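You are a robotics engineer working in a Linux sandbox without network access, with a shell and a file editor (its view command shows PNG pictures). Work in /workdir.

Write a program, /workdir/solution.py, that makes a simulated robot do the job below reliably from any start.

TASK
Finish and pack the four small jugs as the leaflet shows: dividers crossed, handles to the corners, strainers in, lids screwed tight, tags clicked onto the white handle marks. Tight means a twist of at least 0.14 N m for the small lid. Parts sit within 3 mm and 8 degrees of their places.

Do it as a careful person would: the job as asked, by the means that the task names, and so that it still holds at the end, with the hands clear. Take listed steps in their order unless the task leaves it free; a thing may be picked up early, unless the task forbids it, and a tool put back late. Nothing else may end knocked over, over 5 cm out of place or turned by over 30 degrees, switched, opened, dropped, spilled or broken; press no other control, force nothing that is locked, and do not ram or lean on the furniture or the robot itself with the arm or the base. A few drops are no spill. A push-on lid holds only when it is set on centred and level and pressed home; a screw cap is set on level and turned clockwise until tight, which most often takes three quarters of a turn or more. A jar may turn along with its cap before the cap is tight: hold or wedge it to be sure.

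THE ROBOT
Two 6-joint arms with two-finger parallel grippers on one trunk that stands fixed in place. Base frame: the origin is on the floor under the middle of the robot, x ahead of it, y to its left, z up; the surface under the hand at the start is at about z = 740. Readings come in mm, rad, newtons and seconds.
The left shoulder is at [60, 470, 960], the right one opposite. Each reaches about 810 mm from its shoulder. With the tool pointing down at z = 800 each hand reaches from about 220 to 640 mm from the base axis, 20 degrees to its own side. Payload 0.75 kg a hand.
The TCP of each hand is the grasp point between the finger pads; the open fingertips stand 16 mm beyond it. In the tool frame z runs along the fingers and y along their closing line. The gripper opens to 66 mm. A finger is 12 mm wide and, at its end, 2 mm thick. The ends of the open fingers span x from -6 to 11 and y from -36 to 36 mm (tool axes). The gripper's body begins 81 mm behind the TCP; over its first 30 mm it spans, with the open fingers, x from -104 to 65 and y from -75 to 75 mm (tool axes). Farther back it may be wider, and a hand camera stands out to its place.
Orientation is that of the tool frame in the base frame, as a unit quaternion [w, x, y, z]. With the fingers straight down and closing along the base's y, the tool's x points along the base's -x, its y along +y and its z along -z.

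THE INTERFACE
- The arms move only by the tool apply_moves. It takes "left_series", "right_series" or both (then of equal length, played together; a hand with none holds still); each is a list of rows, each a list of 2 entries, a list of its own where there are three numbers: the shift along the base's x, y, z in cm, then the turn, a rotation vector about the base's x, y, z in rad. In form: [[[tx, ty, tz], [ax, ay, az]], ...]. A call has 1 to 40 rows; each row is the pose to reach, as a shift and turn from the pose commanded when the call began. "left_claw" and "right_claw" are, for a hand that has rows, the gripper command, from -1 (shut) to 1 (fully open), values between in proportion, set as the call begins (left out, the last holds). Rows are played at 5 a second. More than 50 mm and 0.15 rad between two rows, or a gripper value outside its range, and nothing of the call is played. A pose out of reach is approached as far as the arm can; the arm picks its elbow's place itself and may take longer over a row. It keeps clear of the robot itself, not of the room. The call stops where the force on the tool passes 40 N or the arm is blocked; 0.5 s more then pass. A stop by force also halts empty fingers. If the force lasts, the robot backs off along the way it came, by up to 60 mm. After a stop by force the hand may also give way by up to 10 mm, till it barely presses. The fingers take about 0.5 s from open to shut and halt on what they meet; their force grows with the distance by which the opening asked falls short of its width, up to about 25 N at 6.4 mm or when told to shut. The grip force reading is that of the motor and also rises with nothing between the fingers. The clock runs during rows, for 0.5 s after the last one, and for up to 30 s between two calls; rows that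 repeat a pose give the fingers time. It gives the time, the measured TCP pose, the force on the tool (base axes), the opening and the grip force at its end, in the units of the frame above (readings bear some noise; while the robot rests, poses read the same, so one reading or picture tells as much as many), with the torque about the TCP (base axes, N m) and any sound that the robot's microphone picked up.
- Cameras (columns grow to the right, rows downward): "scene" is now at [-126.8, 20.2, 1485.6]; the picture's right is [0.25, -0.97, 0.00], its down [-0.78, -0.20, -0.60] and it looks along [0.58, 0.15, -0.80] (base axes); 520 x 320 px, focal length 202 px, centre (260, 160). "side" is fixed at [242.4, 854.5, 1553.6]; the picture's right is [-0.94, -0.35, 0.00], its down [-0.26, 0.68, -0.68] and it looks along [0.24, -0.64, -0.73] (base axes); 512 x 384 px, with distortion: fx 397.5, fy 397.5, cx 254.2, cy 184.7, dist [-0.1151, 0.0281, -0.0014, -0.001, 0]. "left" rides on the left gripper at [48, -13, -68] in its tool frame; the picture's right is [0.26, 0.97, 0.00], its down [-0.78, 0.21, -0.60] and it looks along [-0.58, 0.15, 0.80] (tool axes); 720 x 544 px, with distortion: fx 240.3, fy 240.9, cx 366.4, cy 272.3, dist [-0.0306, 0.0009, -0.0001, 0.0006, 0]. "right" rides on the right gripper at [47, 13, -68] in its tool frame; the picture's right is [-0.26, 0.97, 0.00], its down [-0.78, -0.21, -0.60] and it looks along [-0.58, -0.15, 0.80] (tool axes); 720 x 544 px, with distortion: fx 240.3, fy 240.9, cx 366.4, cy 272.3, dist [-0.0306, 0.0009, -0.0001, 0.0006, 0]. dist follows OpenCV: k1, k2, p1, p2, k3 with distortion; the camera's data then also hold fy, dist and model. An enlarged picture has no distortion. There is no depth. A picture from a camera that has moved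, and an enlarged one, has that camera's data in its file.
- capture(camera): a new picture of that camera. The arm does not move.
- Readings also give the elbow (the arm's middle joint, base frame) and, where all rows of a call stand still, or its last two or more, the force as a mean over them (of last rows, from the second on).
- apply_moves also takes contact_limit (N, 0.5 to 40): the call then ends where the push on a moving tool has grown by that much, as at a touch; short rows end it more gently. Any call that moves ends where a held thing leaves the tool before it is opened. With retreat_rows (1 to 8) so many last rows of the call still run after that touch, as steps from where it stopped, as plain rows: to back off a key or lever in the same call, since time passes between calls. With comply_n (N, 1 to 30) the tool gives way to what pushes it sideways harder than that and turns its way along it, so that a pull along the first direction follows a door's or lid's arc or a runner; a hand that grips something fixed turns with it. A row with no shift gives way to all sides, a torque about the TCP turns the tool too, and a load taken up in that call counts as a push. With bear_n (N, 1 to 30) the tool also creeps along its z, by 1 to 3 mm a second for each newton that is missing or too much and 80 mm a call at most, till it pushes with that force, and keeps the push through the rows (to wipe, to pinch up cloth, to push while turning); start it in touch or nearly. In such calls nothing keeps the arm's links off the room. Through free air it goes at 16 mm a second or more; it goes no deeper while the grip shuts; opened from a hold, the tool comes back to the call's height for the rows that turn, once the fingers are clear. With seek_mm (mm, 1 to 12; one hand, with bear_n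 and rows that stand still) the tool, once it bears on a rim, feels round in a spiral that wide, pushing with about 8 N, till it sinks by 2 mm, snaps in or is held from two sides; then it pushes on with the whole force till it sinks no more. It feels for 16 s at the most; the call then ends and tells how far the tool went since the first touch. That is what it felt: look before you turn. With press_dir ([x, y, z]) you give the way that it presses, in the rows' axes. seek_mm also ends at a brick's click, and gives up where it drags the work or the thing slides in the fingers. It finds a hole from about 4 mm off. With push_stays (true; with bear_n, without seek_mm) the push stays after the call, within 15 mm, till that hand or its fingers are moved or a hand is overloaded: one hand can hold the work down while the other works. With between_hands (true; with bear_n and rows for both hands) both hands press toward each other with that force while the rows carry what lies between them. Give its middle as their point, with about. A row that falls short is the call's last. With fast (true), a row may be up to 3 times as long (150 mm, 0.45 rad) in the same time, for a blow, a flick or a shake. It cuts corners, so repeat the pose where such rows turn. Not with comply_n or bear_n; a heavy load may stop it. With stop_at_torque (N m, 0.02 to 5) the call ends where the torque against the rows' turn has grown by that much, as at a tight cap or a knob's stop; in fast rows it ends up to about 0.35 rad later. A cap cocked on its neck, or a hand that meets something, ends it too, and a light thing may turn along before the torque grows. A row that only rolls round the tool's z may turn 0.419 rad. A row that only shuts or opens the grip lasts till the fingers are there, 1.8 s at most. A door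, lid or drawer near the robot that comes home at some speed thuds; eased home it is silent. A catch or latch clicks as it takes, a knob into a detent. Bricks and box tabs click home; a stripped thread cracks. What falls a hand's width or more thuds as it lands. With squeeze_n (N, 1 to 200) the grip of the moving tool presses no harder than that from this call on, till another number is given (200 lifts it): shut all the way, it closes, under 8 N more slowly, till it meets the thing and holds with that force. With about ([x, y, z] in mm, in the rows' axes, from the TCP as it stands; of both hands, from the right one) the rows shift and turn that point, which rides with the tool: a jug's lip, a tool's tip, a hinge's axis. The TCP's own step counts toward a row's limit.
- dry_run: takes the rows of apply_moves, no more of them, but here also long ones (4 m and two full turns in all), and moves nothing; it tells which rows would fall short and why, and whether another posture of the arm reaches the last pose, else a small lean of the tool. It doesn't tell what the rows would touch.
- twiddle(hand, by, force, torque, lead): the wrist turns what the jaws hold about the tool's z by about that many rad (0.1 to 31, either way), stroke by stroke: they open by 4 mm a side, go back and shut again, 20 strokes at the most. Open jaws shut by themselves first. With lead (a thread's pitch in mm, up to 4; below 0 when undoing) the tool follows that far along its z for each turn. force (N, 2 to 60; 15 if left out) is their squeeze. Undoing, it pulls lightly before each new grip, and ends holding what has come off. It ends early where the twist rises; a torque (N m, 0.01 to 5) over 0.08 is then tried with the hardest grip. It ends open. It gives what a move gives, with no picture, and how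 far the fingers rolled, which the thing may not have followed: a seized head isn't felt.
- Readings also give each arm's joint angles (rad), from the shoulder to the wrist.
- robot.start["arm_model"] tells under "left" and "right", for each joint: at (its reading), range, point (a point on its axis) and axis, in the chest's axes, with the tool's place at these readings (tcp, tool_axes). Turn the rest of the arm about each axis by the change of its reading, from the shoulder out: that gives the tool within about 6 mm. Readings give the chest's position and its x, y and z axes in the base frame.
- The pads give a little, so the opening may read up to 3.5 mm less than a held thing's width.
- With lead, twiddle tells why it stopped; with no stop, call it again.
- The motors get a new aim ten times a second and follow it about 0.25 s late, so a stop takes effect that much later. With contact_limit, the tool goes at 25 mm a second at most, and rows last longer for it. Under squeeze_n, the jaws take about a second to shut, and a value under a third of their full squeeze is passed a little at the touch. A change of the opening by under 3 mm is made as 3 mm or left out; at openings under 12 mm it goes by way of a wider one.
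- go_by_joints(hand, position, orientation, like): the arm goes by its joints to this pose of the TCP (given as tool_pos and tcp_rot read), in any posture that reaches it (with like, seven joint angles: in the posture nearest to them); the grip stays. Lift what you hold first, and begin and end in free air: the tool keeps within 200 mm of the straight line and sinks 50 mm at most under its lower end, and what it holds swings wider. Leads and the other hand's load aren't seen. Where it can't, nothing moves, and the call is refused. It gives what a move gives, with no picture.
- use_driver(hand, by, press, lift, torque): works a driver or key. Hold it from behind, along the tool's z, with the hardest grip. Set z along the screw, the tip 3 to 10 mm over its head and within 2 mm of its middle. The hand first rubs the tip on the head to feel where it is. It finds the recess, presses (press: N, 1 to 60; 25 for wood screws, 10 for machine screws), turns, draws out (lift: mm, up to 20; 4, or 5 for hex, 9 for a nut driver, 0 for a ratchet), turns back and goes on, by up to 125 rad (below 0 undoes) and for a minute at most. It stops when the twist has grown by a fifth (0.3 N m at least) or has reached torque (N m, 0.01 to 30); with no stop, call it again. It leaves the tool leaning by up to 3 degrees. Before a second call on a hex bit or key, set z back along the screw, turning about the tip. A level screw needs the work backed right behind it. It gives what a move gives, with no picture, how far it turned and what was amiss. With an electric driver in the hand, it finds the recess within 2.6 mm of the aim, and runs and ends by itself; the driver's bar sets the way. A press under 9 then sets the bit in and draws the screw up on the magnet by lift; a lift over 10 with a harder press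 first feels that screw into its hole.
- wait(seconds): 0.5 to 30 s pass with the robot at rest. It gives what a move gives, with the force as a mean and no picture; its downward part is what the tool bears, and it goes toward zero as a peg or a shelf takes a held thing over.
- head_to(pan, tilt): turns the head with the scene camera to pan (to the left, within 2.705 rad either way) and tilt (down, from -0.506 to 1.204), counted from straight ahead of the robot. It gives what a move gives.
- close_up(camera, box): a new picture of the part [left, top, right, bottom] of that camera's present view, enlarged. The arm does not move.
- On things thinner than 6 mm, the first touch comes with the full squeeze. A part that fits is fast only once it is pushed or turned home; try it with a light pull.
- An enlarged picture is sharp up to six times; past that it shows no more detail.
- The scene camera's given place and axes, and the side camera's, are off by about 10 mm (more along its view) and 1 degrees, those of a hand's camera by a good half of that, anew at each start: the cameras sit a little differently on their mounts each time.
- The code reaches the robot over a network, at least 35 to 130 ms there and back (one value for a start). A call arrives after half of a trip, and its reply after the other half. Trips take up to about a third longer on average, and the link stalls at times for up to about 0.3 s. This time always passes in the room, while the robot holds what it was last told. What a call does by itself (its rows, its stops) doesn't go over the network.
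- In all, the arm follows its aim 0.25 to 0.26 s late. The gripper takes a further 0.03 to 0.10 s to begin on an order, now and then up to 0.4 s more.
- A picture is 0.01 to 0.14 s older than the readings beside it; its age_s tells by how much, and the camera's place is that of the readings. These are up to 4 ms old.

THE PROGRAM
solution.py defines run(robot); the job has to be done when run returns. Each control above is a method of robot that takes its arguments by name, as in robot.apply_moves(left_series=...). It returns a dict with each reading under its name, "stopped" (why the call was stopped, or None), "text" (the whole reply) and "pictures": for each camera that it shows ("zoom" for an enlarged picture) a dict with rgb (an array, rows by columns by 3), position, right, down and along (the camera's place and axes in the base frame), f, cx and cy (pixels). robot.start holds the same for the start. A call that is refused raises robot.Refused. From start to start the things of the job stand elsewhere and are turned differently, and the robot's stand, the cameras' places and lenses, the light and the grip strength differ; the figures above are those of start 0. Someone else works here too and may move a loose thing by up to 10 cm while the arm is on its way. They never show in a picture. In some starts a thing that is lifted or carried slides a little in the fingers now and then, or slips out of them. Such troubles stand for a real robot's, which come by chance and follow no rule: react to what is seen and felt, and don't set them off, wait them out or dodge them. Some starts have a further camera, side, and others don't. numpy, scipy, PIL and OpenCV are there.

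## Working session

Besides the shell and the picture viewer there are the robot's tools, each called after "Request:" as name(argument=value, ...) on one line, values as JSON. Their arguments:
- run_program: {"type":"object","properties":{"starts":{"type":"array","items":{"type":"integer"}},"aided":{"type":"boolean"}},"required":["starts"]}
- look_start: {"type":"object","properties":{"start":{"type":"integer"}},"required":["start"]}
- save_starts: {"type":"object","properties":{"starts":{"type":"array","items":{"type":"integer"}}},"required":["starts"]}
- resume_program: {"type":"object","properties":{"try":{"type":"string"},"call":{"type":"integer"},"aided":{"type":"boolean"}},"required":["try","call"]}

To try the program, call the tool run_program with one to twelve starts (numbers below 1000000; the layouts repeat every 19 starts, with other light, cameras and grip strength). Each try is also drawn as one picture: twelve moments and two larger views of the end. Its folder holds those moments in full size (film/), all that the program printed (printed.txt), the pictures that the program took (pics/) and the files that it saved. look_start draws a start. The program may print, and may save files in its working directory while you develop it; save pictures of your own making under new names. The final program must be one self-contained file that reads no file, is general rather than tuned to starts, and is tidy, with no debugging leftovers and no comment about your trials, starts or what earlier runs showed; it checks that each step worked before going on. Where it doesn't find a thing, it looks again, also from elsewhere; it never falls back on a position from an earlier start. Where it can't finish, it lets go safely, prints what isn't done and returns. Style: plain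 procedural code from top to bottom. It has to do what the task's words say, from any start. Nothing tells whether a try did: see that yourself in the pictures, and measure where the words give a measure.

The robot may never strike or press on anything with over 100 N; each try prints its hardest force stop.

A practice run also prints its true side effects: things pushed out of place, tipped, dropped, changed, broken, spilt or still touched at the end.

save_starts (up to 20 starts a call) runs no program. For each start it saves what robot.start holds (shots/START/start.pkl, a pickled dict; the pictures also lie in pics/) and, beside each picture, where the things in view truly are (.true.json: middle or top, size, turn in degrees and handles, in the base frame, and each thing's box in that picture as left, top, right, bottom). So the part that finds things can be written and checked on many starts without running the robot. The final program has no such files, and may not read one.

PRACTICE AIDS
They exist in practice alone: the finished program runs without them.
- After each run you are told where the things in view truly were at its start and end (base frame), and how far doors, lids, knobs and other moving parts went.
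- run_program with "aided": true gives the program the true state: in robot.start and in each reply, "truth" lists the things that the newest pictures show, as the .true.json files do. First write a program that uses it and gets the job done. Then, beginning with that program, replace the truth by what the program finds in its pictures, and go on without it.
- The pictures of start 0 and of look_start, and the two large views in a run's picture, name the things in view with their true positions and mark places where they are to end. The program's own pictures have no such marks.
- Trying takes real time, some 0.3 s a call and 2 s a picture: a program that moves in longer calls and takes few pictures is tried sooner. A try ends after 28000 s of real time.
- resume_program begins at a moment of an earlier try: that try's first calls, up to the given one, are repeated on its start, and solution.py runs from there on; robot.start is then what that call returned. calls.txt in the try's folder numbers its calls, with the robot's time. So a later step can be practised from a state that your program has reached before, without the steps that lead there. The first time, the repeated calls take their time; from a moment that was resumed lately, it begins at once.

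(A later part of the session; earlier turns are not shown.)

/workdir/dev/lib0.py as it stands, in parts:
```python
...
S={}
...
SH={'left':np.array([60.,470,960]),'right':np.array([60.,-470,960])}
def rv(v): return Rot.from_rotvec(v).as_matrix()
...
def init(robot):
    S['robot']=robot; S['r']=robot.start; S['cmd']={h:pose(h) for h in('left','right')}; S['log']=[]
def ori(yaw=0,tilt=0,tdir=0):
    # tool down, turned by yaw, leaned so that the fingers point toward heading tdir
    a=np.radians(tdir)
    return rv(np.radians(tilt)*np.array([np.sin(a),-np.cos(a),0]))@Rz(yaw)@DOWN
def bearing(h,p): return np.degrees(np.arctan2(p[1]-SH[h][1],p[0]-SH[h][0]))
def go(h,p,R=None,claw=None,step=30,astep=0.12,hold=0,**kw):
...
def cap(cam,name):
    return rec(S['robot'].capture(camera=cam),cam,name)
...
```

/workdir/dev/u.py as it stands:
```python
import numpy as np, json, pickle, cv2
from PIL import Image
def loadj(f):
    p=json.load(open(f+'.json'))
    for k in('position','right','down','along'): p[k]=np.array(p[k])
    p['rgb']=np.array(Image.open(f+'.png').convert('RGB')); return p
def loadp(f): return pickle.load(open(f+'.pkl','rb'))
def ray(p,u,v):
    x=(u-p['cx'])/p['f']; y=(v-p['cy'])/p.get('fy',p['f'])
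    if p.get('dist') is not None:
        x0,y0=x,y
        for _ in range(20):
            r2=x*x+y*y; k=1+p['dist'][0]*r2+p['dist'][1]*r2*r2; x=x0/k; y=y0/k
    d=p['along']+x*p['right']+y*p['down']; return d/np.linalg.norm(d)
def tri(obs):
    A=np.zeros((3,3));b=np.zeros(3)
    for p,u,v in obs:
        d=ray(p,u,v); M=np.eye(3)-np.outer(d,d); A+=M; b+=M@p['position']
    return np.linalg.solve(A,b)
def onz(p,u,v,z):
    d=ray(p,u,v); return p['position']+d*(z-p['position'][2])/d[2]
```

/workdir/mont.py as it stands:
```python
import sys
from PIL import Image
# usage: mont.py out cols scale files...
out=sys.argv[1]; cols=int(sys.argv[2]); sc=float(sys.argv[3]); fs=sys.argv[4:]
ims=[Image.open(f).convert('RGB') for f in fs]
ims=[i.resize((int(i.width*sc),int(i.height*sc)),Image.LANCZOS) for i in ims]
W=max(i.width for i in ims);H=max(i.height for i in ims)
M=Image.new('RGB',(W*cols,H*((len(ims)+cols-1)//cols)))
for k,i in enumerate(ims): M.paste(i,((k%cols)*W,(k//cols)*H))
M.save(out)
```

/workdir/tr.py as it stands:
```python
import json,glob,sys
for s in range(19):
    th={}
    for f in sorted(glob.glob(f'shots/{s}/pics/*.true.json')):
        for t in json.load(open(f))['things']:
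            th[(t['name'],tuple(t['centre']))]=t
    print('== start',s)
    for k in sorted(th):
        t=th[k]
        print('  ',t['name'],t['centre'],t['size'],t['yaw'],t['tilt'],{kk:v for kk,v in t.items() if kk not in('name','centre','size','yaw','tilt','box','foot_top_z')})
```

View /tmp/m.png

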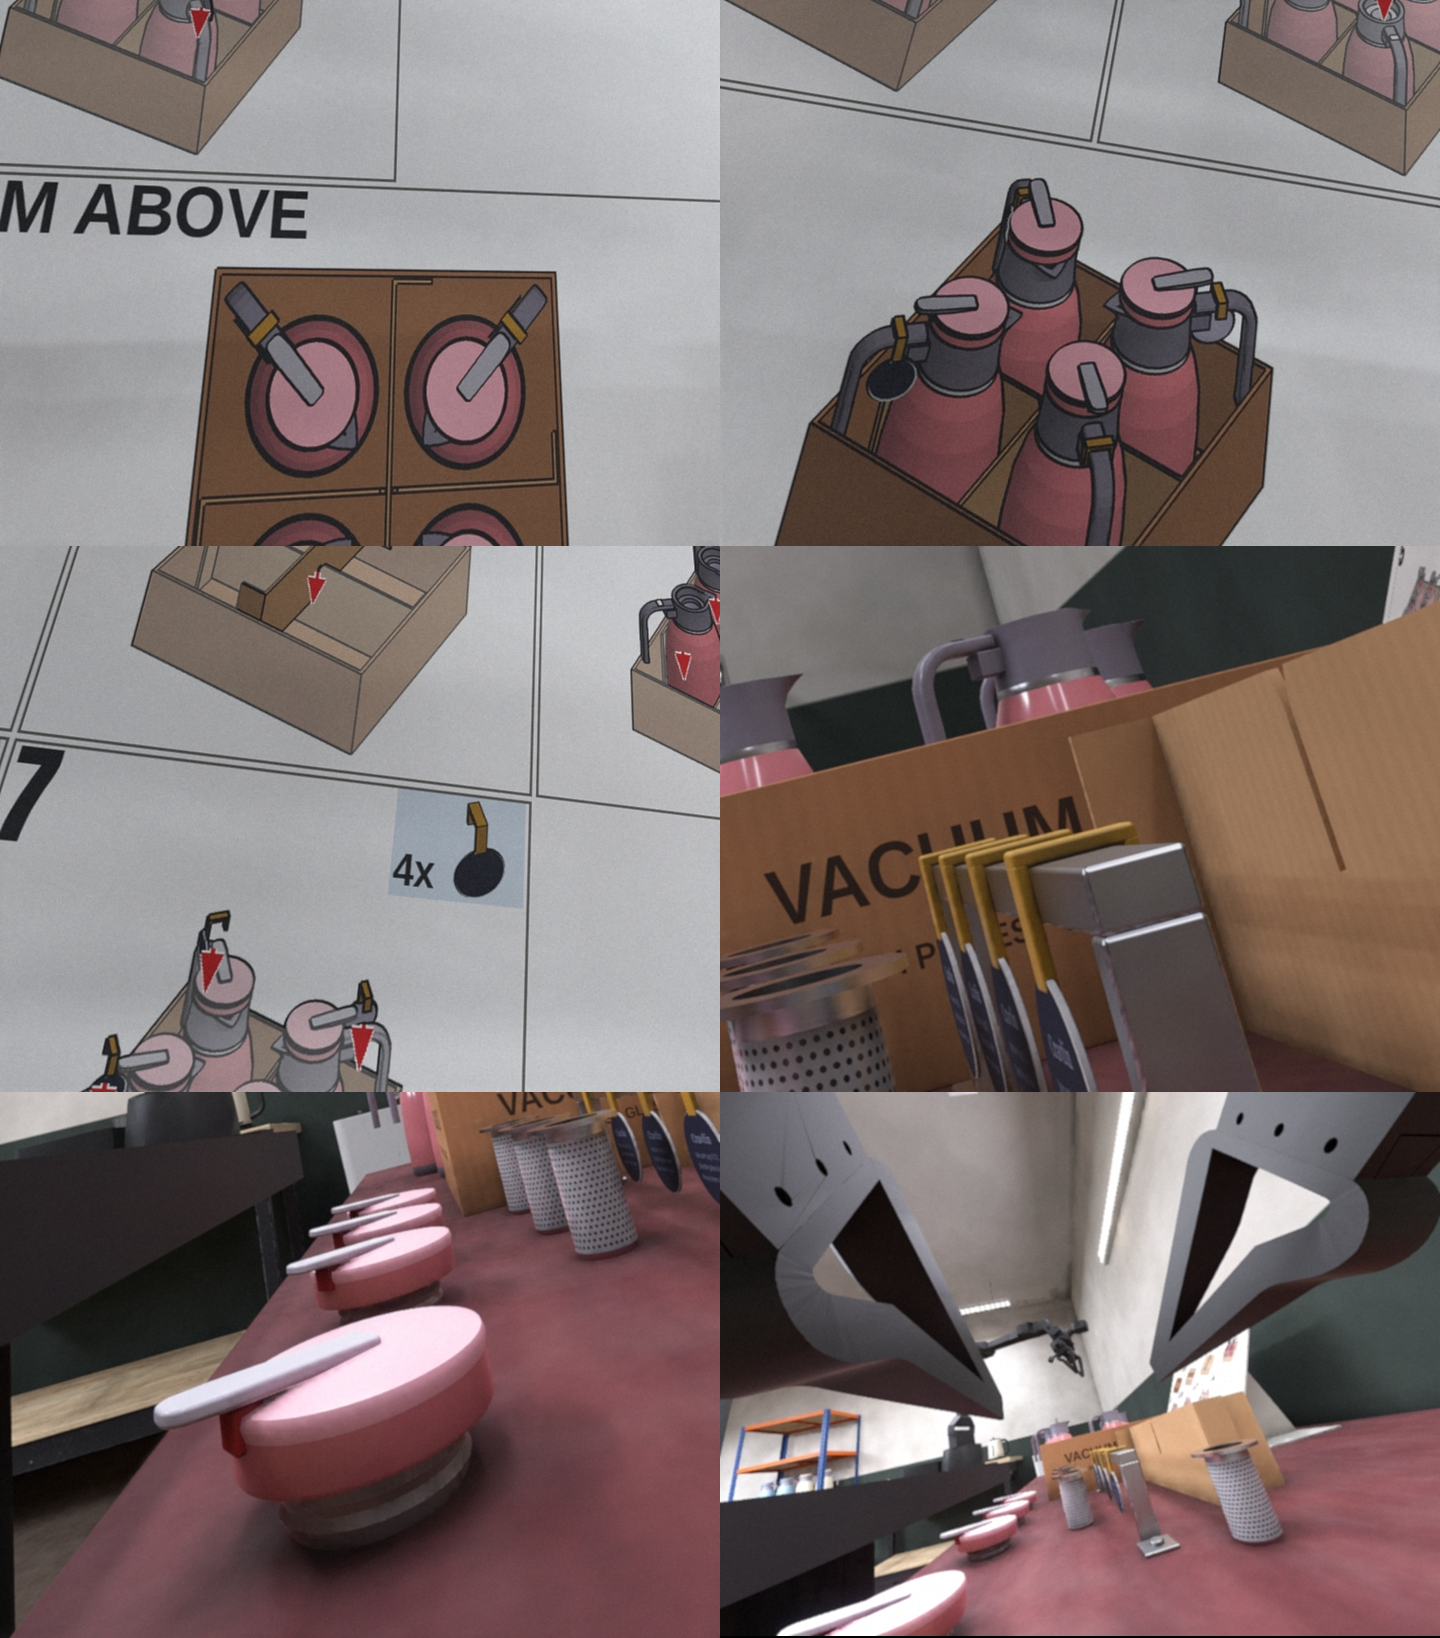

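```bash
cd /workdir; cat > dev/a1.py <<'E'
import sys; sys.path.insert(0,'dev')
from u import *
from scipy.spatial.transform import Rotation as Rot
for s in range(19):
    d=pickle.load(open(f'shots/{s}/start.pkl','rb'))
    out=f'{s} '
    for h in('left','right'):
        p=d['pictures'][h]; q=d[h+'_tcp_rot']; R=Rot.from_quat([*q[1:],q[0]]).as_matrix()
        out+=f"{(R.T@(p['position']-d[h+'_tool_pos'])).round(0)} {(R.T@p['along']).round(2)} {p['rgb'].shape[:2]} f{p['f']} {p.get('dist',[0])[0]} | "
    p=d['pictures']['scene']
    print(out,p['rgb'].shape[:2],p['f'],'dist' in p,p['position'].round(),'side' in d['pictures'],d['chest position'])
E
python3 dev/a1.py; python3 mont.py /tmp/m.png 4 0.5 shots/{1,2,3,4,7,10,12,13}/pics/000_left.png shots/{1,4,10,13}/pics/000_right.png
python3 - <<'E'
import cv2,numpy as np
im=cv2.imread('/tmp/L_leaf0.png')
# rectify with the picture's own camera: only a coarse guess here, refined from the drawn lines
src=np.float32([[217,268],[556,272],[565,484],[194,503]]); dst=np.float32([[-125.5,125.5],[125.5,125.5],[125.5,0],[-125.5,0]])
M=cv2.getPerspectiveTransform(src,(dst*[4,-4]+[520,520]).astype(np.float32))
o=cv2.warpPerspective(im,M,(1040,660),flags=cv2.INTER_CUBIC)
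for k in range(-120,121,20):
    cv2.line(o,(520+4*k,0),(520+4*k,8),(0,0,255),1); cv2.line(o,(0,520-4*k),(8,520-4*k),(0,0,255),1)
cv2.imwrite('/tmp/m2.png',o)
E
```

```text
0 [ 48. -13. -67.] [-0.58  0.15  0.8 ] (544, 720) f240.3 -0.0306 | [ 47.  13. -68.] [-0.58 -0.15  0.8 ] (544, 720) f240.3 -0.0306 |  (320, 520) 201.8 False [-127.   20. 1486.] True [-0.1, 0.2, 959.9]
1 [ 49. -13. -66.] [-0.58  0.15  0.8 ] (544, 720) f240.3 -0.0306 | [ 48.  12. -68.] [-0.58 -0.15  0.8 ] (544, 720) f240.3 -0.0306 |  (320, 520) 248.0 False [-122.   25. 1493.] True [-0.1, -0.1, 960.1]
2 [ 49. -13. -67.] [-0.58  0.15  0.8 ] (544, 720) f240.3 -0.0306 | [ 47.  11. -68.] [-0.58 -0.15  0.8 ] (544, 720) f240.3 -0.0306 |  (320, 520) 205.3 False [-126.   16. 1485.] True [-0.2, 0.2, 959.9]
3 [ 48. -12. -67.] [-0.58  0.15  0.8 ] (544, 720) f240.3 -0.0306 | [ 48.  13. -68.] [-0.58 -0.15  0.8 ] (544, 720) f240.3 -0.0306 |  (320, 520) 230.2 False [-136.   33. 1480.] True [-0.0, -0.0, 960.1]
4 [ 48. -13. -67.] [-0.58  0.15  0.8 ] (544, 720) f240.3 -0.0306 | [ 47.  12. -68.] [-0.58 -0.15  0.8 ] (544, 720) f240.3 -0.0306 |  (320, 520) 196.6 False [-114.    7. 1500.] True [-0.1, -0.1, 960.0]
5 [ 47. -13. -67.] [-0.58  0.15  0.8 ] (544, 720) f240.3 -0.0306 | [ 47.  13. -68.] [-0.58 -0.15  0.8 ] (544, 720) f240.3 -0.0306 |  (320, 520) 223.6 False [-132.   27. 1482.] True [-0.1, 0.0, 960.0]
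6 [ 49. -13. -67.] [-0.58  0.15  0.8 ] (544, 720) f240.3 -0.0306 | [ 47.  12. -69.] [-0.58 -0.15  0.8 ] (544, 720) f240.3 -0.0306 |  (320, 520) 197.9 False [-141.   30. 1475.] True [-0.0, -0.0, 959.8]
7 [ 47. -12. -68.] [-0.58  0.15  0.8 ] (544, 720) f240.3 -0.0306 | [ 48.  13. -68.] [-0.58 -0.15  0.8 ] (544, 720) f240.3 -0.0306 |  (320, 520) 263.4 False [-120.   25. 1496.] True [0.0, 0.1, 960.2]
8 [ 47. -13. -67.] [-0.58  0.15  0.8 ] (544, 720) f240.3 -0.0306 | [ 47.  13. -68.] [-0.58 -0.15  0.8 ] (544, 720) f240.3 -0.0306 |  (320, 520) 197.4 False [-116.   12. 1498.] True [-0.1, -0.1, 960.0]
9 [ 48. -14. -67.] [-0.58  0.15  0.8 ] (544, 720) f240.3 -0.0306 | [ 47.  12. -68.] [-0.58 -0.15  0.8 ] (544, 720) f240.3 -0.0306 |  (320, 520) 262.4 False [-132.   21. 1480.] True [0.0, 0.2, 960.1]
10 [ 47. -13. -67.] [-0.58  0.15  0.8 ] (544, 720) f240.3 -0.0306 | [ 47.  13. -68.] [-0.58 -0.15  0.8 ] (544, 720) f240.3 -0.0306 |  (320, 520) 209.4 False [-135.   30. 1480.] True [0.2, -0.0, 959.9]
11 [ 47. -13. -67.] [-0.58  0.15  0.8 ] (544, 720) f240.3 -0.0306 | [ 47.  13. -68.] [-0.58 -0.15  0.8 ] (544, 720) f240.3 -0.0306 |  (320, 520) 246.8 False [-130.   27. 1484.] True [0.1, -0.0, 960.0]
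12 [ 48. -14. -67.] [-0.58  0.15  0.8 ] (544, 720) f240.3 -0.0306 | [ 47.  13. -68.] [-0.58 -0.15  0.8 ] (544, 720) f240.3 -0.0306 |  (320, 520) 256.0 False [-117.   20. 1499.] True [-0.1, 0.1, 960.0]
13 [ 48. -13. -67.] [-0.58  0.15  0.8 ] (544, 720) f240.3 -0.0306 | [ 46.  12. -68.] [-0.58 -0.15  0.8 ] (544, 720) f240.3 -0.0306 |  (320, 520) 216.3 False [-117.   21. 1499.] True [0.1, -0.1, 959.9]
14 [ 47. -12. -67.] [-0.58  0.15  0.8 ] (544, 720) f240.3 -0.0306 | [ 48.  13. -68.] [-0.57 -0.15  0.8 ] (544, 720) f240.3 -0.0306 |  (320, 520) 203.8 False [-118.   21. 1498.] True [0.0, -0.0, 959.9]
15 [ 48. -12. -67.] [-0.58  0.15  0.8 ] (544, 720) f240.3 -0.0306 | [ 49.  13. -68.] [-0.58 -0.15  0.8 ] (544, 720) f240.3 -0.0306 |  (320, 520) 215.0 False [-128.   22. 1485.] True [-0.0, -0.1, 959.8]
16 [ 48. -13. -67.] [-0.58  0.15  0.8 ] (544, 720) f240.3 -0.0306 | [ 47.  12. -68.] [-0.58 -0.15  0.8 ] (544, 720) f240.3 -0.0306 |  (320, 520) 258.0 False [-128.   15. 1482.] True [0.1, -0.1, 959.8]
17 [ 47. -13. -67.] [-0.58  0.15  0.8 ] (544, 720) f240.3 -0.0306 | [ 47.  13. -68.] [-0.57 -0.15  0.8 ] (544, 720) f240.3 -0.0306 |  (320, 520) 229.0 False [-133.   30. 1482.] True [-0.1, -0.1, 960.1]
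18 [ 48. -12. -67.] [-0.58  0.15  0.8 ] (544, 720) f240.3 -0.0306 | [ 48.  12. -68.] [-0.58 -0.15  0.8 ] (544, 720) f240.3 -0.0306 |  (320, 520) 215.7 False [-135.   22. 1478.] True [0.0, -0.1, 960.1]
```

View /tmp/m.png

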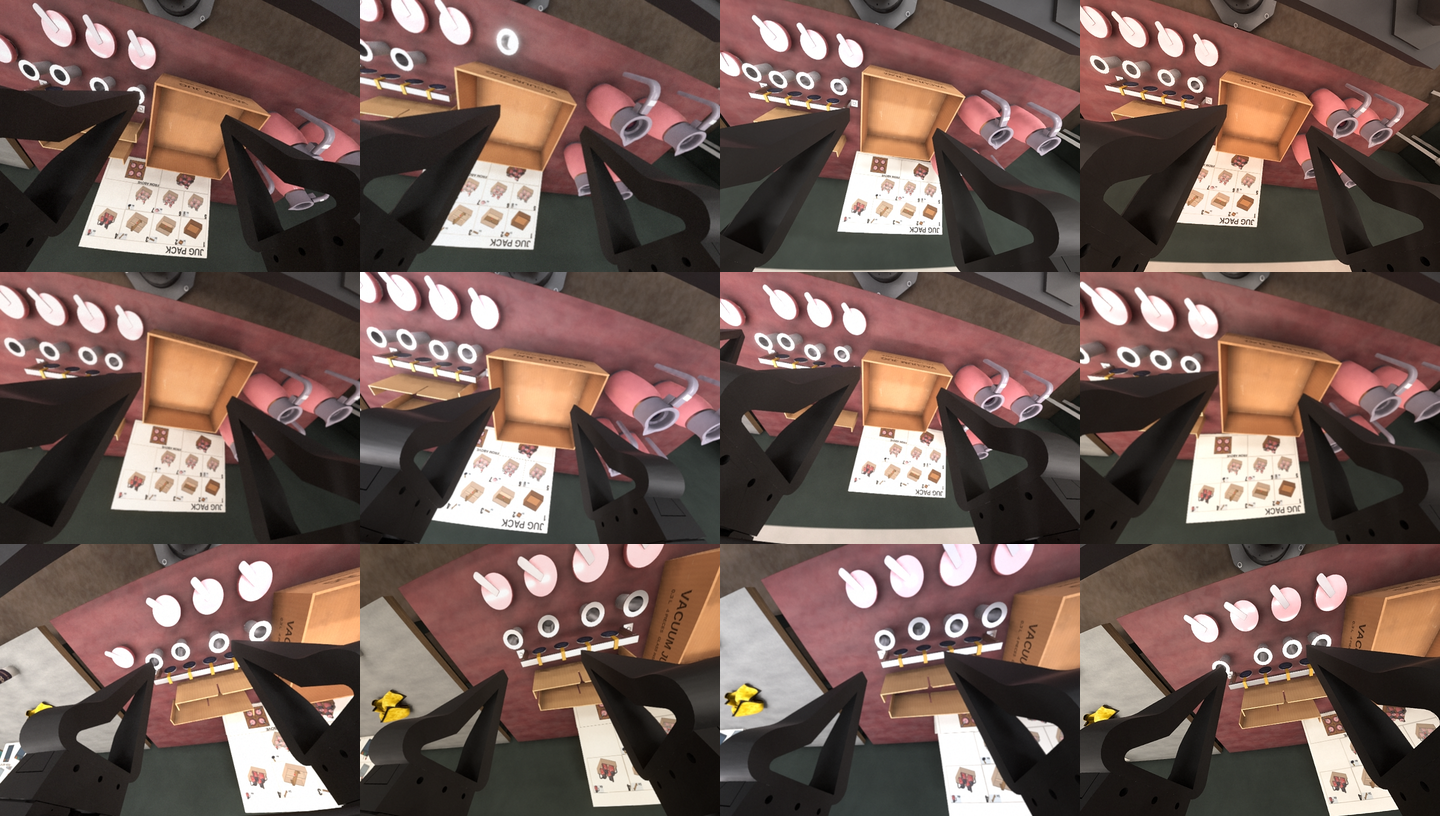

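View /tmp/m2.png

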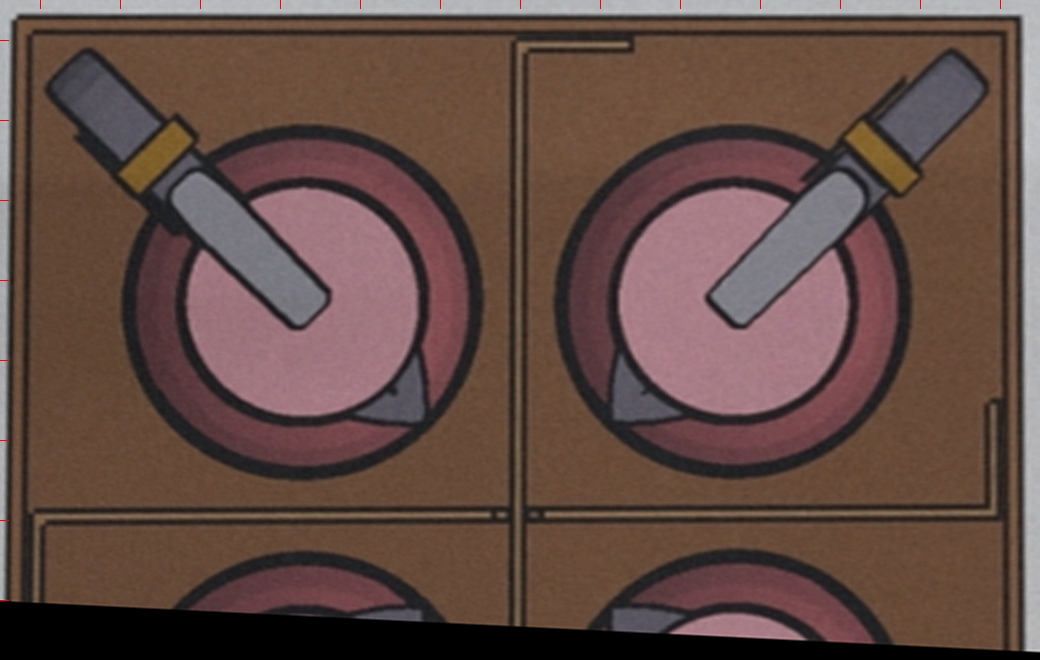

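```bash
cd /workdir
cat >> dev/lib0.py <<'E'
def ik(h,p,R):
    w=np.array(p,float)-200*R[:,2]-SH[h]; b=np.arctan2(w[1],w[0]); r=np.hypot(w[0],w[1]); d=np.linalg.norm(w)
    L1=np.hypot(300,60); L2=300
    c=(d*d-L1*L1-L2*L2)/(2*L1*L2)
    if c>1: return None
    e=np.arccos(c); a=np.arctan2(r,w[2])-np.arctan2(L2*np.sin(e),L1+L2*np.cos(e))
    M=(rv([0,0,b])@rv([0,a+e,0])).T@R
    return np.array([b,a-0.1974,e+0.1974,np.arctan2(M[1,2],M[0,2]),np.arccos(M[2,2]),np.arctan2(M[2,1],-M[2,0])])
E
cat > dev/e1.py <<'E'
def run(robot):
    init(robot); rng=np.random.default_rng(1)
    go('right',[230,-400,1070])
    for h,lo,hi,N in [('left',[300,-20,900],[570,560,1060],36),('right',[280,-300,880],[560,60,1040],24)]:
        if h=='right':
            go('left',[300,300,1080],ori(0)); go('left',[230,450,1100],ori(0))
        k=0
        while k<N:
            p=rng.uniform(lo,hi); b=bearing(h,p)
            if h=='left' and p[1]>200 and p[2]<990: continue
            if h=='right' and p[1]>-60 and p[2]<920: continue
            R=ori(b+rng.uniform(-70,70) if h=='left' else rng.uniform(-20,80),rng.uniform(0,30),b+rng.uniform(-90,90))
            q=ik(h,p,R)
            if q is None or q[2]<0.5 or q[4]>2.1: continue
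            p0=S['cmd'][h][0]
            if h=='left' and min(p0[2],p[2])<990 and max(p0[1],p[1])>200: go(h,[p0[0]-15,p0[1]+15,1000]); go(h,[p[0]-15,p[1]+15,1000],R)
            go(h,p,R); cap(h,f'{h}{k:02d}'); k+=1
            if k%6==5:
                go(h,p+[-15,0,25]); go(h,p); cap(h,f'{h}{k:02d}'); k+=1
E
cat dev/lib0.py dev/e1.py > solution.py
```

```text
(no output)
```

Request:
run_program(starts=[3,6,8])

```text
start 3: the program ran to its end; ended at 205 s after 161 calls; force stops 0; side effects: none; picture: runs/005_start3/film.png
truly, at the start (base frame, mm): display carton middle [460.0, 210.0, 790.0], turned -90.0 degrees; card divider middle [529.0, -101.0, 785.0], turned -90.0 degrees; card divider middle [613.0, -116.0, 785.0], turned -88.0 degrees; small jug middle [370.0, 423.0, 826.0], turned 26.0 degrees; tea strainer middle [396.0, 16.0, 767.0], turned -94.0 degrees; small jug middle [367.0, 585.0, 826.0], turned 28.0 degrees; tea strainer middle [397.0, -68.0, 767.0], turned -90.0 degrees; small jug middle [589.0, 409.0, 826.0], turned -14.0 degrees; tea strainer middle [407.0, -137.0, 767.0], turned -91.0 degrees; small jug middle [594.0, 576.0, 826.0], turned -26.0 degrees; tea strainer middle [401.0, -197.0, 767.0], turned -91.0 degrees; small lid middle [311.0, 36.0, 756.0], turned 38.0 degrees; clip tag middle [460.0, -14.0, 780.0], turned -90.0 degrees; small lid middle [311.0, -52.0, 756.0], turned 32.0 degrees; clip tag middle [460.0, -68.0, 780.0], turned -90.0 degrees; small lid middle [312.0, -141.0, 756.0], turned 43.0 degrees
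truly, at the end (base frame, mm): display carton middle [460.0, 210.0, 790.0], turned -90.0 degrees; card divider middle [529.0, -101.0, 785.0], turned -90.0 degrees; card divider middle [613.0, -116.0, 785.0], turned -88.0 degrees; small jug middle [370.0, 423.0, 826.0], turned 26.0 degrees; tea strainer middle [396.0, 16.0, 767.0], turned -94.0 degrees; small jug middle [367.0, 585.0, 826.0], turned 28.0 degrees; tea strainer middle [397.0, -68.0, 767.0], turned -90.0 degrees; small jug middle [589.0, 409.0, 826.0], turned -14.0 degrees; tea strainer middle [407.0, -137.0, 767.0], turned -91.0 degrees; small jug middle [594.0, 576.0, 826.0], turned -26.0 degrees; tea strainer middle [401.0, -197.0, 767.0], turned -91.0 degrees; small lid middle [311.0, 36.0, 756.0], turned 38.0 degrees; clip tag middle [460.0, -14.0, 780.0], turned -90.0 degrees; small lid middle [311.0, -52.0, 756.0], turned 32.0 degrees; clip tag middle [460.0, -68.0, 780.0], turned -90.0 degrees; small lid middle [312.0, -141.0, 756.0], turned 43.0 degrees
4 -2.7  0.2] aerr [ 0.01 -0.04 -0.4 ] F [-6.6, -6.2, -3.0] gap 66.0 gf 0.1 stop None
go right t=175.0 cmd [ 488.9 -254.3 1009. ] err [-4.4 -1.4  1.1] aerr [ 0.48  2.22 -0.2 ] F [-8.8, -3.6, -2.6] gap 66.0 gf 0.1 stop None
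go right t=177.4 cmd [ 335.1 -212.3  959. ] err [-1.4 -1.   0.4] aerr [0.06 1.11 0.16] F [5.4, 5.3, 0.3] gap 66.0 gf 0.2 stop None
go right t=178.5 cmd [ 320.1 -212.3  984. ] err [-2.5 -3.1 -4.6] aerr [0.01 1.69 0.21] F [-0.2, 0.5, -4.0] gap 66.0 gf 0.0 stop None
go right t=179.3 cmd [ 335.1 -212.3  959. ] err [-1.7 -1.2  8. ] aerr [0.86 0.36 0.33] F [-0.2, 0.5, 2.4] gap 66.0 gf 0.0 stop None
go right t=181.6 cmd [339.7 -19.7 924.5] err [-3.8 -3.8 -0.4] aerr [-0.16  1.59 -0.08] F [-4.9, -8.2, -0.7] gap 66.0 gf 0.0 stop None
go right t=183.6 cmd [ 328.8 -125.3  940.2] err [-1.7  1.2 -4.8] aerr [-0.16  1.28  0.63] F [4.9, 8.5, -1.0] gap 66.0 gf 0.1 stop None
go right t=186.3 cmd [ 513.3 -281.4 1012.4] err [-3.6 -2.6 -0.7] aerr [0.27 1.74 0.3 ] F [-7.5, -1.5, -3.0] gap 66.0 gf 0.0 stop None
go right t=189.0 cmd [ 325.  -140.9  950.3] err [-0.8 -0.6  6.5] aerr [1.07 0.29 0.24] F [0.4, 0.2, 1.9] gap 66.0 gf 0.1 stop None
go right t=190.8 cmd [ 337.1 -172.8  966.9] err [-4.1 -1.4  2.4] aerr [0.73 0.51 0.32] F [-5.6, -5.4, -1.5] gap 66.0 gf 0.1 stop None
go right t=191.9 cmd [ 322.1 -172.8  991.9] err [-1.1 -1.5 -6.6] aerr [-0.31  1.6   0.01] F [-0.3, -0.1, -3.2] gap 66.0 gf 0.1 stop None
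go right t=192.7 cmd [ 337.1 -172.8  966.9] err [-2.  -0.2  7.5] aerr [ 0.87  0.33 -0.27] F [1.3, 0.9, 2.8] gap 66.0 gf 0.1 stop None
go right t=194.4 cmd [ 335.3 -128.2  941.7] err [-4. -4.  2.] aerr [ 0.33  1.23 -0.25] F [-4.9, -7.1, -1.2] gap 66.0 gf 0.1 stop None
go right t=196.5 cmd [413.5 -69.8 941.4] err [-3.  -3.2 -0.3] aerr [-0.24  1.55  0.02] F [-6.8, -8.0, -2.1] gap 66.0 gf 0.0 stop None
go right t=199.9 cmd [ 507.9 -132.   923.7] err [-2.  -3.3 -1.5] aerr [ 0.06  0.55 -0.25] F [-8.7, -4.8, 0.4] gap 66.0 gf 0.0 stop None
go right t=201.9 cmd [ 460.9 -199.6  993.8] err [ 0.2  0.  -6.2] aerr [ 0.34  1.49 -0.08] F [10.3, 5.9, 1.7] gap 66.0 gf 0.1 stop None
go right t=203.4 cmd [ 392.3 -173.6 1035.9] err [-2.6  1.9 -7.7] aerr [0.   0.98 0.67] F [-1.0, -1.0, -4.7] gap 66.0 gf 0.1 stop None
go right t=204.5 cmd [ 377.3 -173.6 1060.9] err [-1.3  1.2 -9.6] aerr [-0.43  1.09  0.49] F [-0.1, 0.3, -4.2] gap 66.0 gf 0.0 stop None
go right t=205.3 cmd [ 392.3 -173.6 1035.9] err [-1.9 -0.2  6.7] aerr [ 0.97 -0.16  0.1 ] F [0.2, 0.9, 2.8] gap 66.0 gf 0.0 stop None

start 6: the program ran to its end; ended at 220 s after 161 calls; force stops 0; side effects: none; picture: runs/005_start6/film.png
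truly, at the start (base frame, mm): display carton middle [460.0, 210.0, 790.0], turned -90.0 degrees; card divider middle [519.0, -78.0, 785.0], turned -93.0 degrees; card divider middle [608.0, -102.0, 785.0], turned -86.0 degrees; small jug middle [354.0, 442.0, 826.0], turned -6.0 degrees; tea strainer middle [403.0, 16.0, 767.0], turned -90.0 degrees; small jug middle [352.0, 592.0, 826.0], turned 36.0 degrees; tea strainer middle [397.0, -57.0, 767.0], turned -90.0 degrees; small jug middle [548.0, 437.0, 826.0], turned 29.0 degrees; tea strainer middle [406.0, -129.0, 767.0], turned -66.0 degrees; small jug middle [599.0, 605.0, 826.0], turned 5.0 degrees; tea strainer middle [401.0, -216.0, 767.0], turned -104.0 degrees; small lid middle [311.0, 36.0, 756.0], turned 38.0 degrees; clip tag middle [460.0, -14.0, 780.0], turned -90.0 degrees; small lid middle [311.0, -52.0, 756.0], turned 32.0 degrees; clip tag middle [460.0, -68.0, 780.0], turned -90.0 degrees; small lid middle [312.0, -141.0, 756.0], turned 43.0 degrees
truly, at the end (base frame, mm): display carton middle [533.0, 198.0, 790.0], turned -89.0 degrees; card divider middle [519.0, -78.0, 785.0], turned -93.0 degrees; card divider middle [608.0, -102.0, 785.0], turned -86.0 degrees; small jug middle [354.0, 442.0, 826.0], turned -6.0 degrees; tea strainer middle [403.0, 16.0, 767.0], turned -90.0 degrees; small jug middle [352.0, 592.0, 826.0], turned 36.0 degrees; tea strainer middle [397.0, -57.0, 767.0], turned -90.0 degrees; small jug middle [548.0, 437.0, 826.0], turned 29.0 degrees; tea strainer middle [406.0, -129.0, 767.0], turned -66.0 degrees; small jug middle [599.0, 605.0, 826.0], turned 5.0 degrees; tea strainer middle [401.0, -216.0, 767.0], turned -104.0 degrees; small lid middle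 [311.0, 36.0, 756.0], turned 38.0 degrees; clip tag middle [460.0, -14.0, 780.0], turned -90.0 degrees; small lid middle [311.0, -52.0, 756.0], turned 32.0 degrees; clip tag middle [460.0, -68.0, 780.0], turned -90.0 degrees; small lid middle [312.0, -141.0, 756.0], turned 43.0 degrees
 -2.9  0.7] aerr [-0.11 -0.04 -0.4 ] F [-5.6, -6.0, -3.4] gap 65.9 gf 0.1 stop None
go right t=187.6 cmd [ 488.9 -254.3 1009. ] err [-3.4 -2.   0.6] aerr [ 0.51  1.97 -0.31] F [-8.0, -4.1, -2.2] gap 65.9 gf 0.1 stop None
go right t=189.8 cmd [ 335.1 -212.3  959. ] err [-0.4 -1.5 -0.2] aerr [0.13 1.25 0.18] F [6.1, 4.9, -0.5] gap 65.9 gf 0.1 stop None
go right t=191.2 cmd [ 320.1 -212.3  984. ] err [-2.1 -3.  -5. ] aerr [0.11 1.37 0.08] F [0.8, 0.1, -4.0] gap 65.9 gf 0.0 stop None
go right t=192.0 cmd [ 335.1 -212.3  959. ] err [-0.9 -1.   7.3] aerr [0.84 0.13 0.08] F [-0.5, 1.1, 4.7] gap 65.9 gf 0.1 stop None
go right t=194.5 cmd [339.7 -19.7 924.5] err [-1.9 -3.9  0.1] aerr [0.12 1.38 0.04] F [-4.6, -8.0, -1.0] gap 65.9 gf 0.1 stop None
go right t=196.6 cmd [ 328.8 -125.3  940.2] err [-0.4  2.1 -5.4] aerr [-0.21  1.13  0.49] F [4.2, 7.5, -2.1] gap 65.9 gf 0.0 stop None
go right t=199.4 cmd [ 513.3 -281.4 1012.4] err [-2.1 -3.1 -0.2] aerr [0.41 1.27 0.3 ] F [-6.9, -1.4, -1.5] gap 65.9 gf 0.1 stop None
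go right t=202.4 cmd [ 325.  -140.9  950.3] err [-0.5  1.1  7.2] aerr [1.09 0.31 0.03] F [-0.7, 0.0, 1.8] gap 65.9 gf 0.1 stop None
go right t=204.4 cmd [ 337.1 -172.8  966.9] err [-2.7 -1.2  3.1] aerr [0.77 0.3  0.09] F [-5.4, -5.0, -1.7] gap 65.9 gf 0.1 stop None
go right t=205.7 cmd [ 322.1 -172.8  991.9] err [-0.9 -0.6 -6.9] aerr [-0.25  1.27 -0.11] F [-0.3, 0.5, -3.8] gap 65.9 gf 0.1 stop None
go right t=206.6 cmd [ 337.1 -172.8  966.9] err [-0.9  0.5  7.9] aerr [ 0.94 -0.01 -0.28] F [0.5, 0.7, 2.9] gap 65.9 gf 0.1 stop None
go right t=208.6 cmd [ 335.3 -128.2  941.7] err [-2.6 -3.1  1.9] aerr [ 0.16  1.04 -0.25] F [-2.7, -4.2, 0.1] gap 65.9 gf 0.1 stop None
go right t=210.8 cmd [413.5 -69.8 941.4] err [-2.7 -2.1  0.3] aerr [ 0.01  1.44 -0.04] F [-7.8, -7.3, -1.8] gap 65.9 gf 0.1 stop None
go right t=214.3 cmd [ 507.9 -132.   923.7] err [-1.7 -2.8 -0.5] aerr [-0.08  0.35 -0.52] F [-6.7, -3.8, -0.3] gap 65.9 gf 0.1 stop None
go right t=216.3 cmd [ 460.9 -199.6  993.8] err [ 0.1  1.6 -7.1] aerr [ 0.12  1.26 -0.11] F [8.7, 6.1, 0.6] gap 65.9 gf 0.1 stop None
go right t=218.0 cmd [ 392.3 -173.6 1035.9] err [-0.5  1.4 -6.4] aerr [-0.34  0.99  0.63] F [-2.1, -1.5, -3.6] gap 65.9 gf 0.0 stop None
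go right t=219.3 cmd [ 377.3 -173.6 1060.9] err [ 1.6  2.  -9.8] aerr [-1.01  1.09  0.42] F [1.0, 1.0, -4.4] gap 65.9 gf 0.0 stop None
go right t=220.2 cmd [ 392.3 -173.6 1035.9] err [-0.2  0.7  6.5] aerr [ 0.6  -0.24  0.29] F [0.5, 1.4, 2.6] gap 65.9 gf 0.0 stop None

start 8: the program ran to its end; ended at 219 s after 161 calls; force stops 0; side effects: none; picture: runs/005_start8/film.png
truly, at the start (base frame, mm): display carton middle [460.0, 210.0, 790.0], turned -90.0 degrees; card divider middle [523.0, -109.0, 785.0], turned -89.0 degrees; card divider middle [600.0, -90.0, 785.0], turned -90.0 degrees; small jug middle [354.0, 425.0, 826.0], turned 0.0 degrees; tea strainer middle [398.0, 13.0, 767.0], turned -86.0 degrees; small jug middle [353.0, 601.0, 826.0], turned 32.0 degrees; tea strainer middle [399.0, -70.0, 767.0], turned -83.0 degrees; small jug middle [557.0, 422.0, 826.0], turned 12.0 degrees; tea strainer middle [397.0, -134.0, 767.0], turned -90.0 degrees; small jug middle [611.0, 566.0, 826.0], turned -22.0 degrees; tea strainer middle [407.0, -213.0, 767.0], turned -82.0 degrees; small lid middle [311.0, 36.0, 756.0], turned 38.0 degrees; clip tag middle [460.0, -14.0, 780.0], turned -90.0 degrees; small lid middle [311.0, -52.0, 756.0], turned 32.0 degrees; clip tag middle [460.0, -68.0, 780.0], turned -90.0 degrees; small lid middle [312.0, -141.0, 756.0], turned 43.0 degrees
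truly, at the end (base frame, mm): display carton middle [460.0, 210.0, 790.0], turned -90.0 degrees; card divider middle [523.0, -109.0, 785.0], turned -89.0 degrees; card divider middle [600.0, -90.0, 785.0], turned -90.0 degrees; small jug middle [354.0, 425.0, 826.0], turned 0.0 degrees; tea strainer middle [398.0, 13.0, 767.0], turned -86.0 degrees; small jug middle [353.0, 601.0, 826.0], turned 32.0 degrees; tea strainer middle [399.0, -70.0, 767.0], turned -83.0 degrees; small jug middle [557.0, 422.0, 826.0], turned 12.0 degrees; tea strainer middle [397.0, -134.0, 767.0], turned -90.0 degrees; small jug middle [611.0, 566.0, 826.0], turned -22.0 degrees; tea strainer middle [407.0, -213.0, 767.0], turned -82.0 degrees; small lid middle [311.0, 36.0, 756.0], turned 38.0 degrees; clip tag middle [460.0, -14.0, 780.0], turned -90.0 degrees; small lid middle [311.0, -52.0, 756.0], turned 32.0 degrees; clip tag middle [460.0, -68.0, 780.0], turned -90.0 degrees; small lid middle [312.0, -141.0, 756.0], turned 43.0 degrees
[-1.3 -2.3  2.3] aerr [-0.11  0.06 -0.28] F [-6.4, -7.5, -2.5] gap 66.0 gf 0.0 stop None
go right t=186.8 cmd [ 488.9 -254.3 1009. ] err [-3.6  0.8  1.4] aerr [ 0.62  1.77 -0.21] F [-9.3, -3.8, -3.9] gap 66.0 gf 0.2 stop None
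go right t=189.1 cmd [ 335.1 -212.3  959. ] err [ 1.9  2.5 -0.2] aerr [0.25 1.27 0.23] F [6.5, 4.1, 1.1] gap 66.0 gf 0.1 stop None
go right t=190.3 cmd [ 320.1 -212.3  984. ] err [ 0.6 -0.8 -6.4] aerr [-0.03  1.45  0.08] F [0.3, 0.6, -4.0] gap 66.0 gf 0.1 stop None
go right t=191.2 cmd [ 335.1 -212.3  959. ] err [ 3.1 -0.1  6.6] aerr [0.91 0.28 0.07] F [0.4, 0.7, 3.1] gap 66.0 gf 0.0 stop None
go right t=193.6 cmd [339.7 -19.7 924.5] err [-1.7 -1.9  0.9] aerr [ 0.15  1.39 -0.21] F [-4.3, -8.9, -1.6] gap 66.0 gf 0.1 stop None
go right t=195.6 cmd [ 328.8 -125.3  940.2] err [ 0.3  2.2 -5.4] aerr [-0.09  1.08  0.76] F [4.9, 8.7, -0.7] gap 66.0 gf 0.1 stop None
go right t=198.5 cmd [ 513.3 -281.4 1012.4] err [-2.5 -3.   0.9] aerr [0.09 1.38 0.21] F [-7.8, -2.2, -3.1] gap 66.0 gf 0.1 stop None
go right t=201.4 cmd [ 325.  -140.9  950.3] err [3.3 0.4 7.3] aerr [1.06 0.04 0.11] F [0.8, -0.2, 2.9] gap 66.0 gf 0.1 stop None
go right t=203.2 cmd [ 337.1 -172.8  966.9] err [-0.1 -1.6  2.7] aerr [0.77 0.3  0.09] F [-5.7, -5.2, -2.5] gap 66.0 gf 0.0 stop None
go right t=204.5 cmd [ 322.1 -172.8  991.9] err [-0.5  0.4 -7.5] aerr [-0.38  1.35 -0.1 ] F [1.0, 0.6, -4.8] gap 66.0 gf 0.2 stop None
go right t=205.4 cmd [ 337.1 -172.8  966.9] err [0.  1.5 7.8] aerr [ 0.7   0.06 -0.27] F [1.3, 0.7, 3.2] gap 66.0 gf 0.0 stop None
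go right t=207.3 cmd [ 335.3 -128.2  941.7] err [-3.3 -3.3  1.6] aerr [ 0.42  1.   -0.45] F [-4.8, -6.8, -0.3] gap 66.0 gf 0.0 stop None
go right t=209.5 cmd [413.5 -69.8 941.4] err [-3.8 -1.7  0.4] aerr [ 0.01  1.44 -0.04] F [-7.7, -7.6, -1.2] gap 66.0 gf 0.1 stop None
go right t=213.0 cmd [ 507.9 -132.   923.7] err [-1.1 -1.2 -0.2] aerr [-0.14  0.16 -0.2 ] F [-13.1, -7.1, -1.6] gap 66.0 gf 0.0 stop None
go right t=215.1 cmd [ 460.9 -199.6  993.8] err [-0.2  2.1 -6.6] aerr [0.45 1.14 0.14] F [8.9, 5.5, 1.5] gap 66.0 gf 0.0 stop None
go right t=216.8 cmd [ 392.3 -173.6 1035.9] err [-3.   1.9 -8.6] aerr [-0.25  1.24  0.85] F [0.2, -0.3, -4.7] gap 66.0 gf 0.1 stop None
go right t=218.0 cmd [ 377.3 -173.6 1060.9] err [-1.1  0.8 -8.8] aerr [-0.81  1.11  0.67] F [0.1, 0.6, -4.6] gap 66.0 gf 0.1 stop None
go right t=218.9 cmd [ 392.3 -173.6 1035.9] err [-1.6  0.3  7. ] aerr [ 0.71 -0.13  0.29] F [0.0, 1.0, 3.3] gap 66.0 gf 0.0 stop None
```

```bash
ls /workdir/runs
```

```text
002_start0
003_start0
004_start0
005_start3
005_start6
005_start8
```

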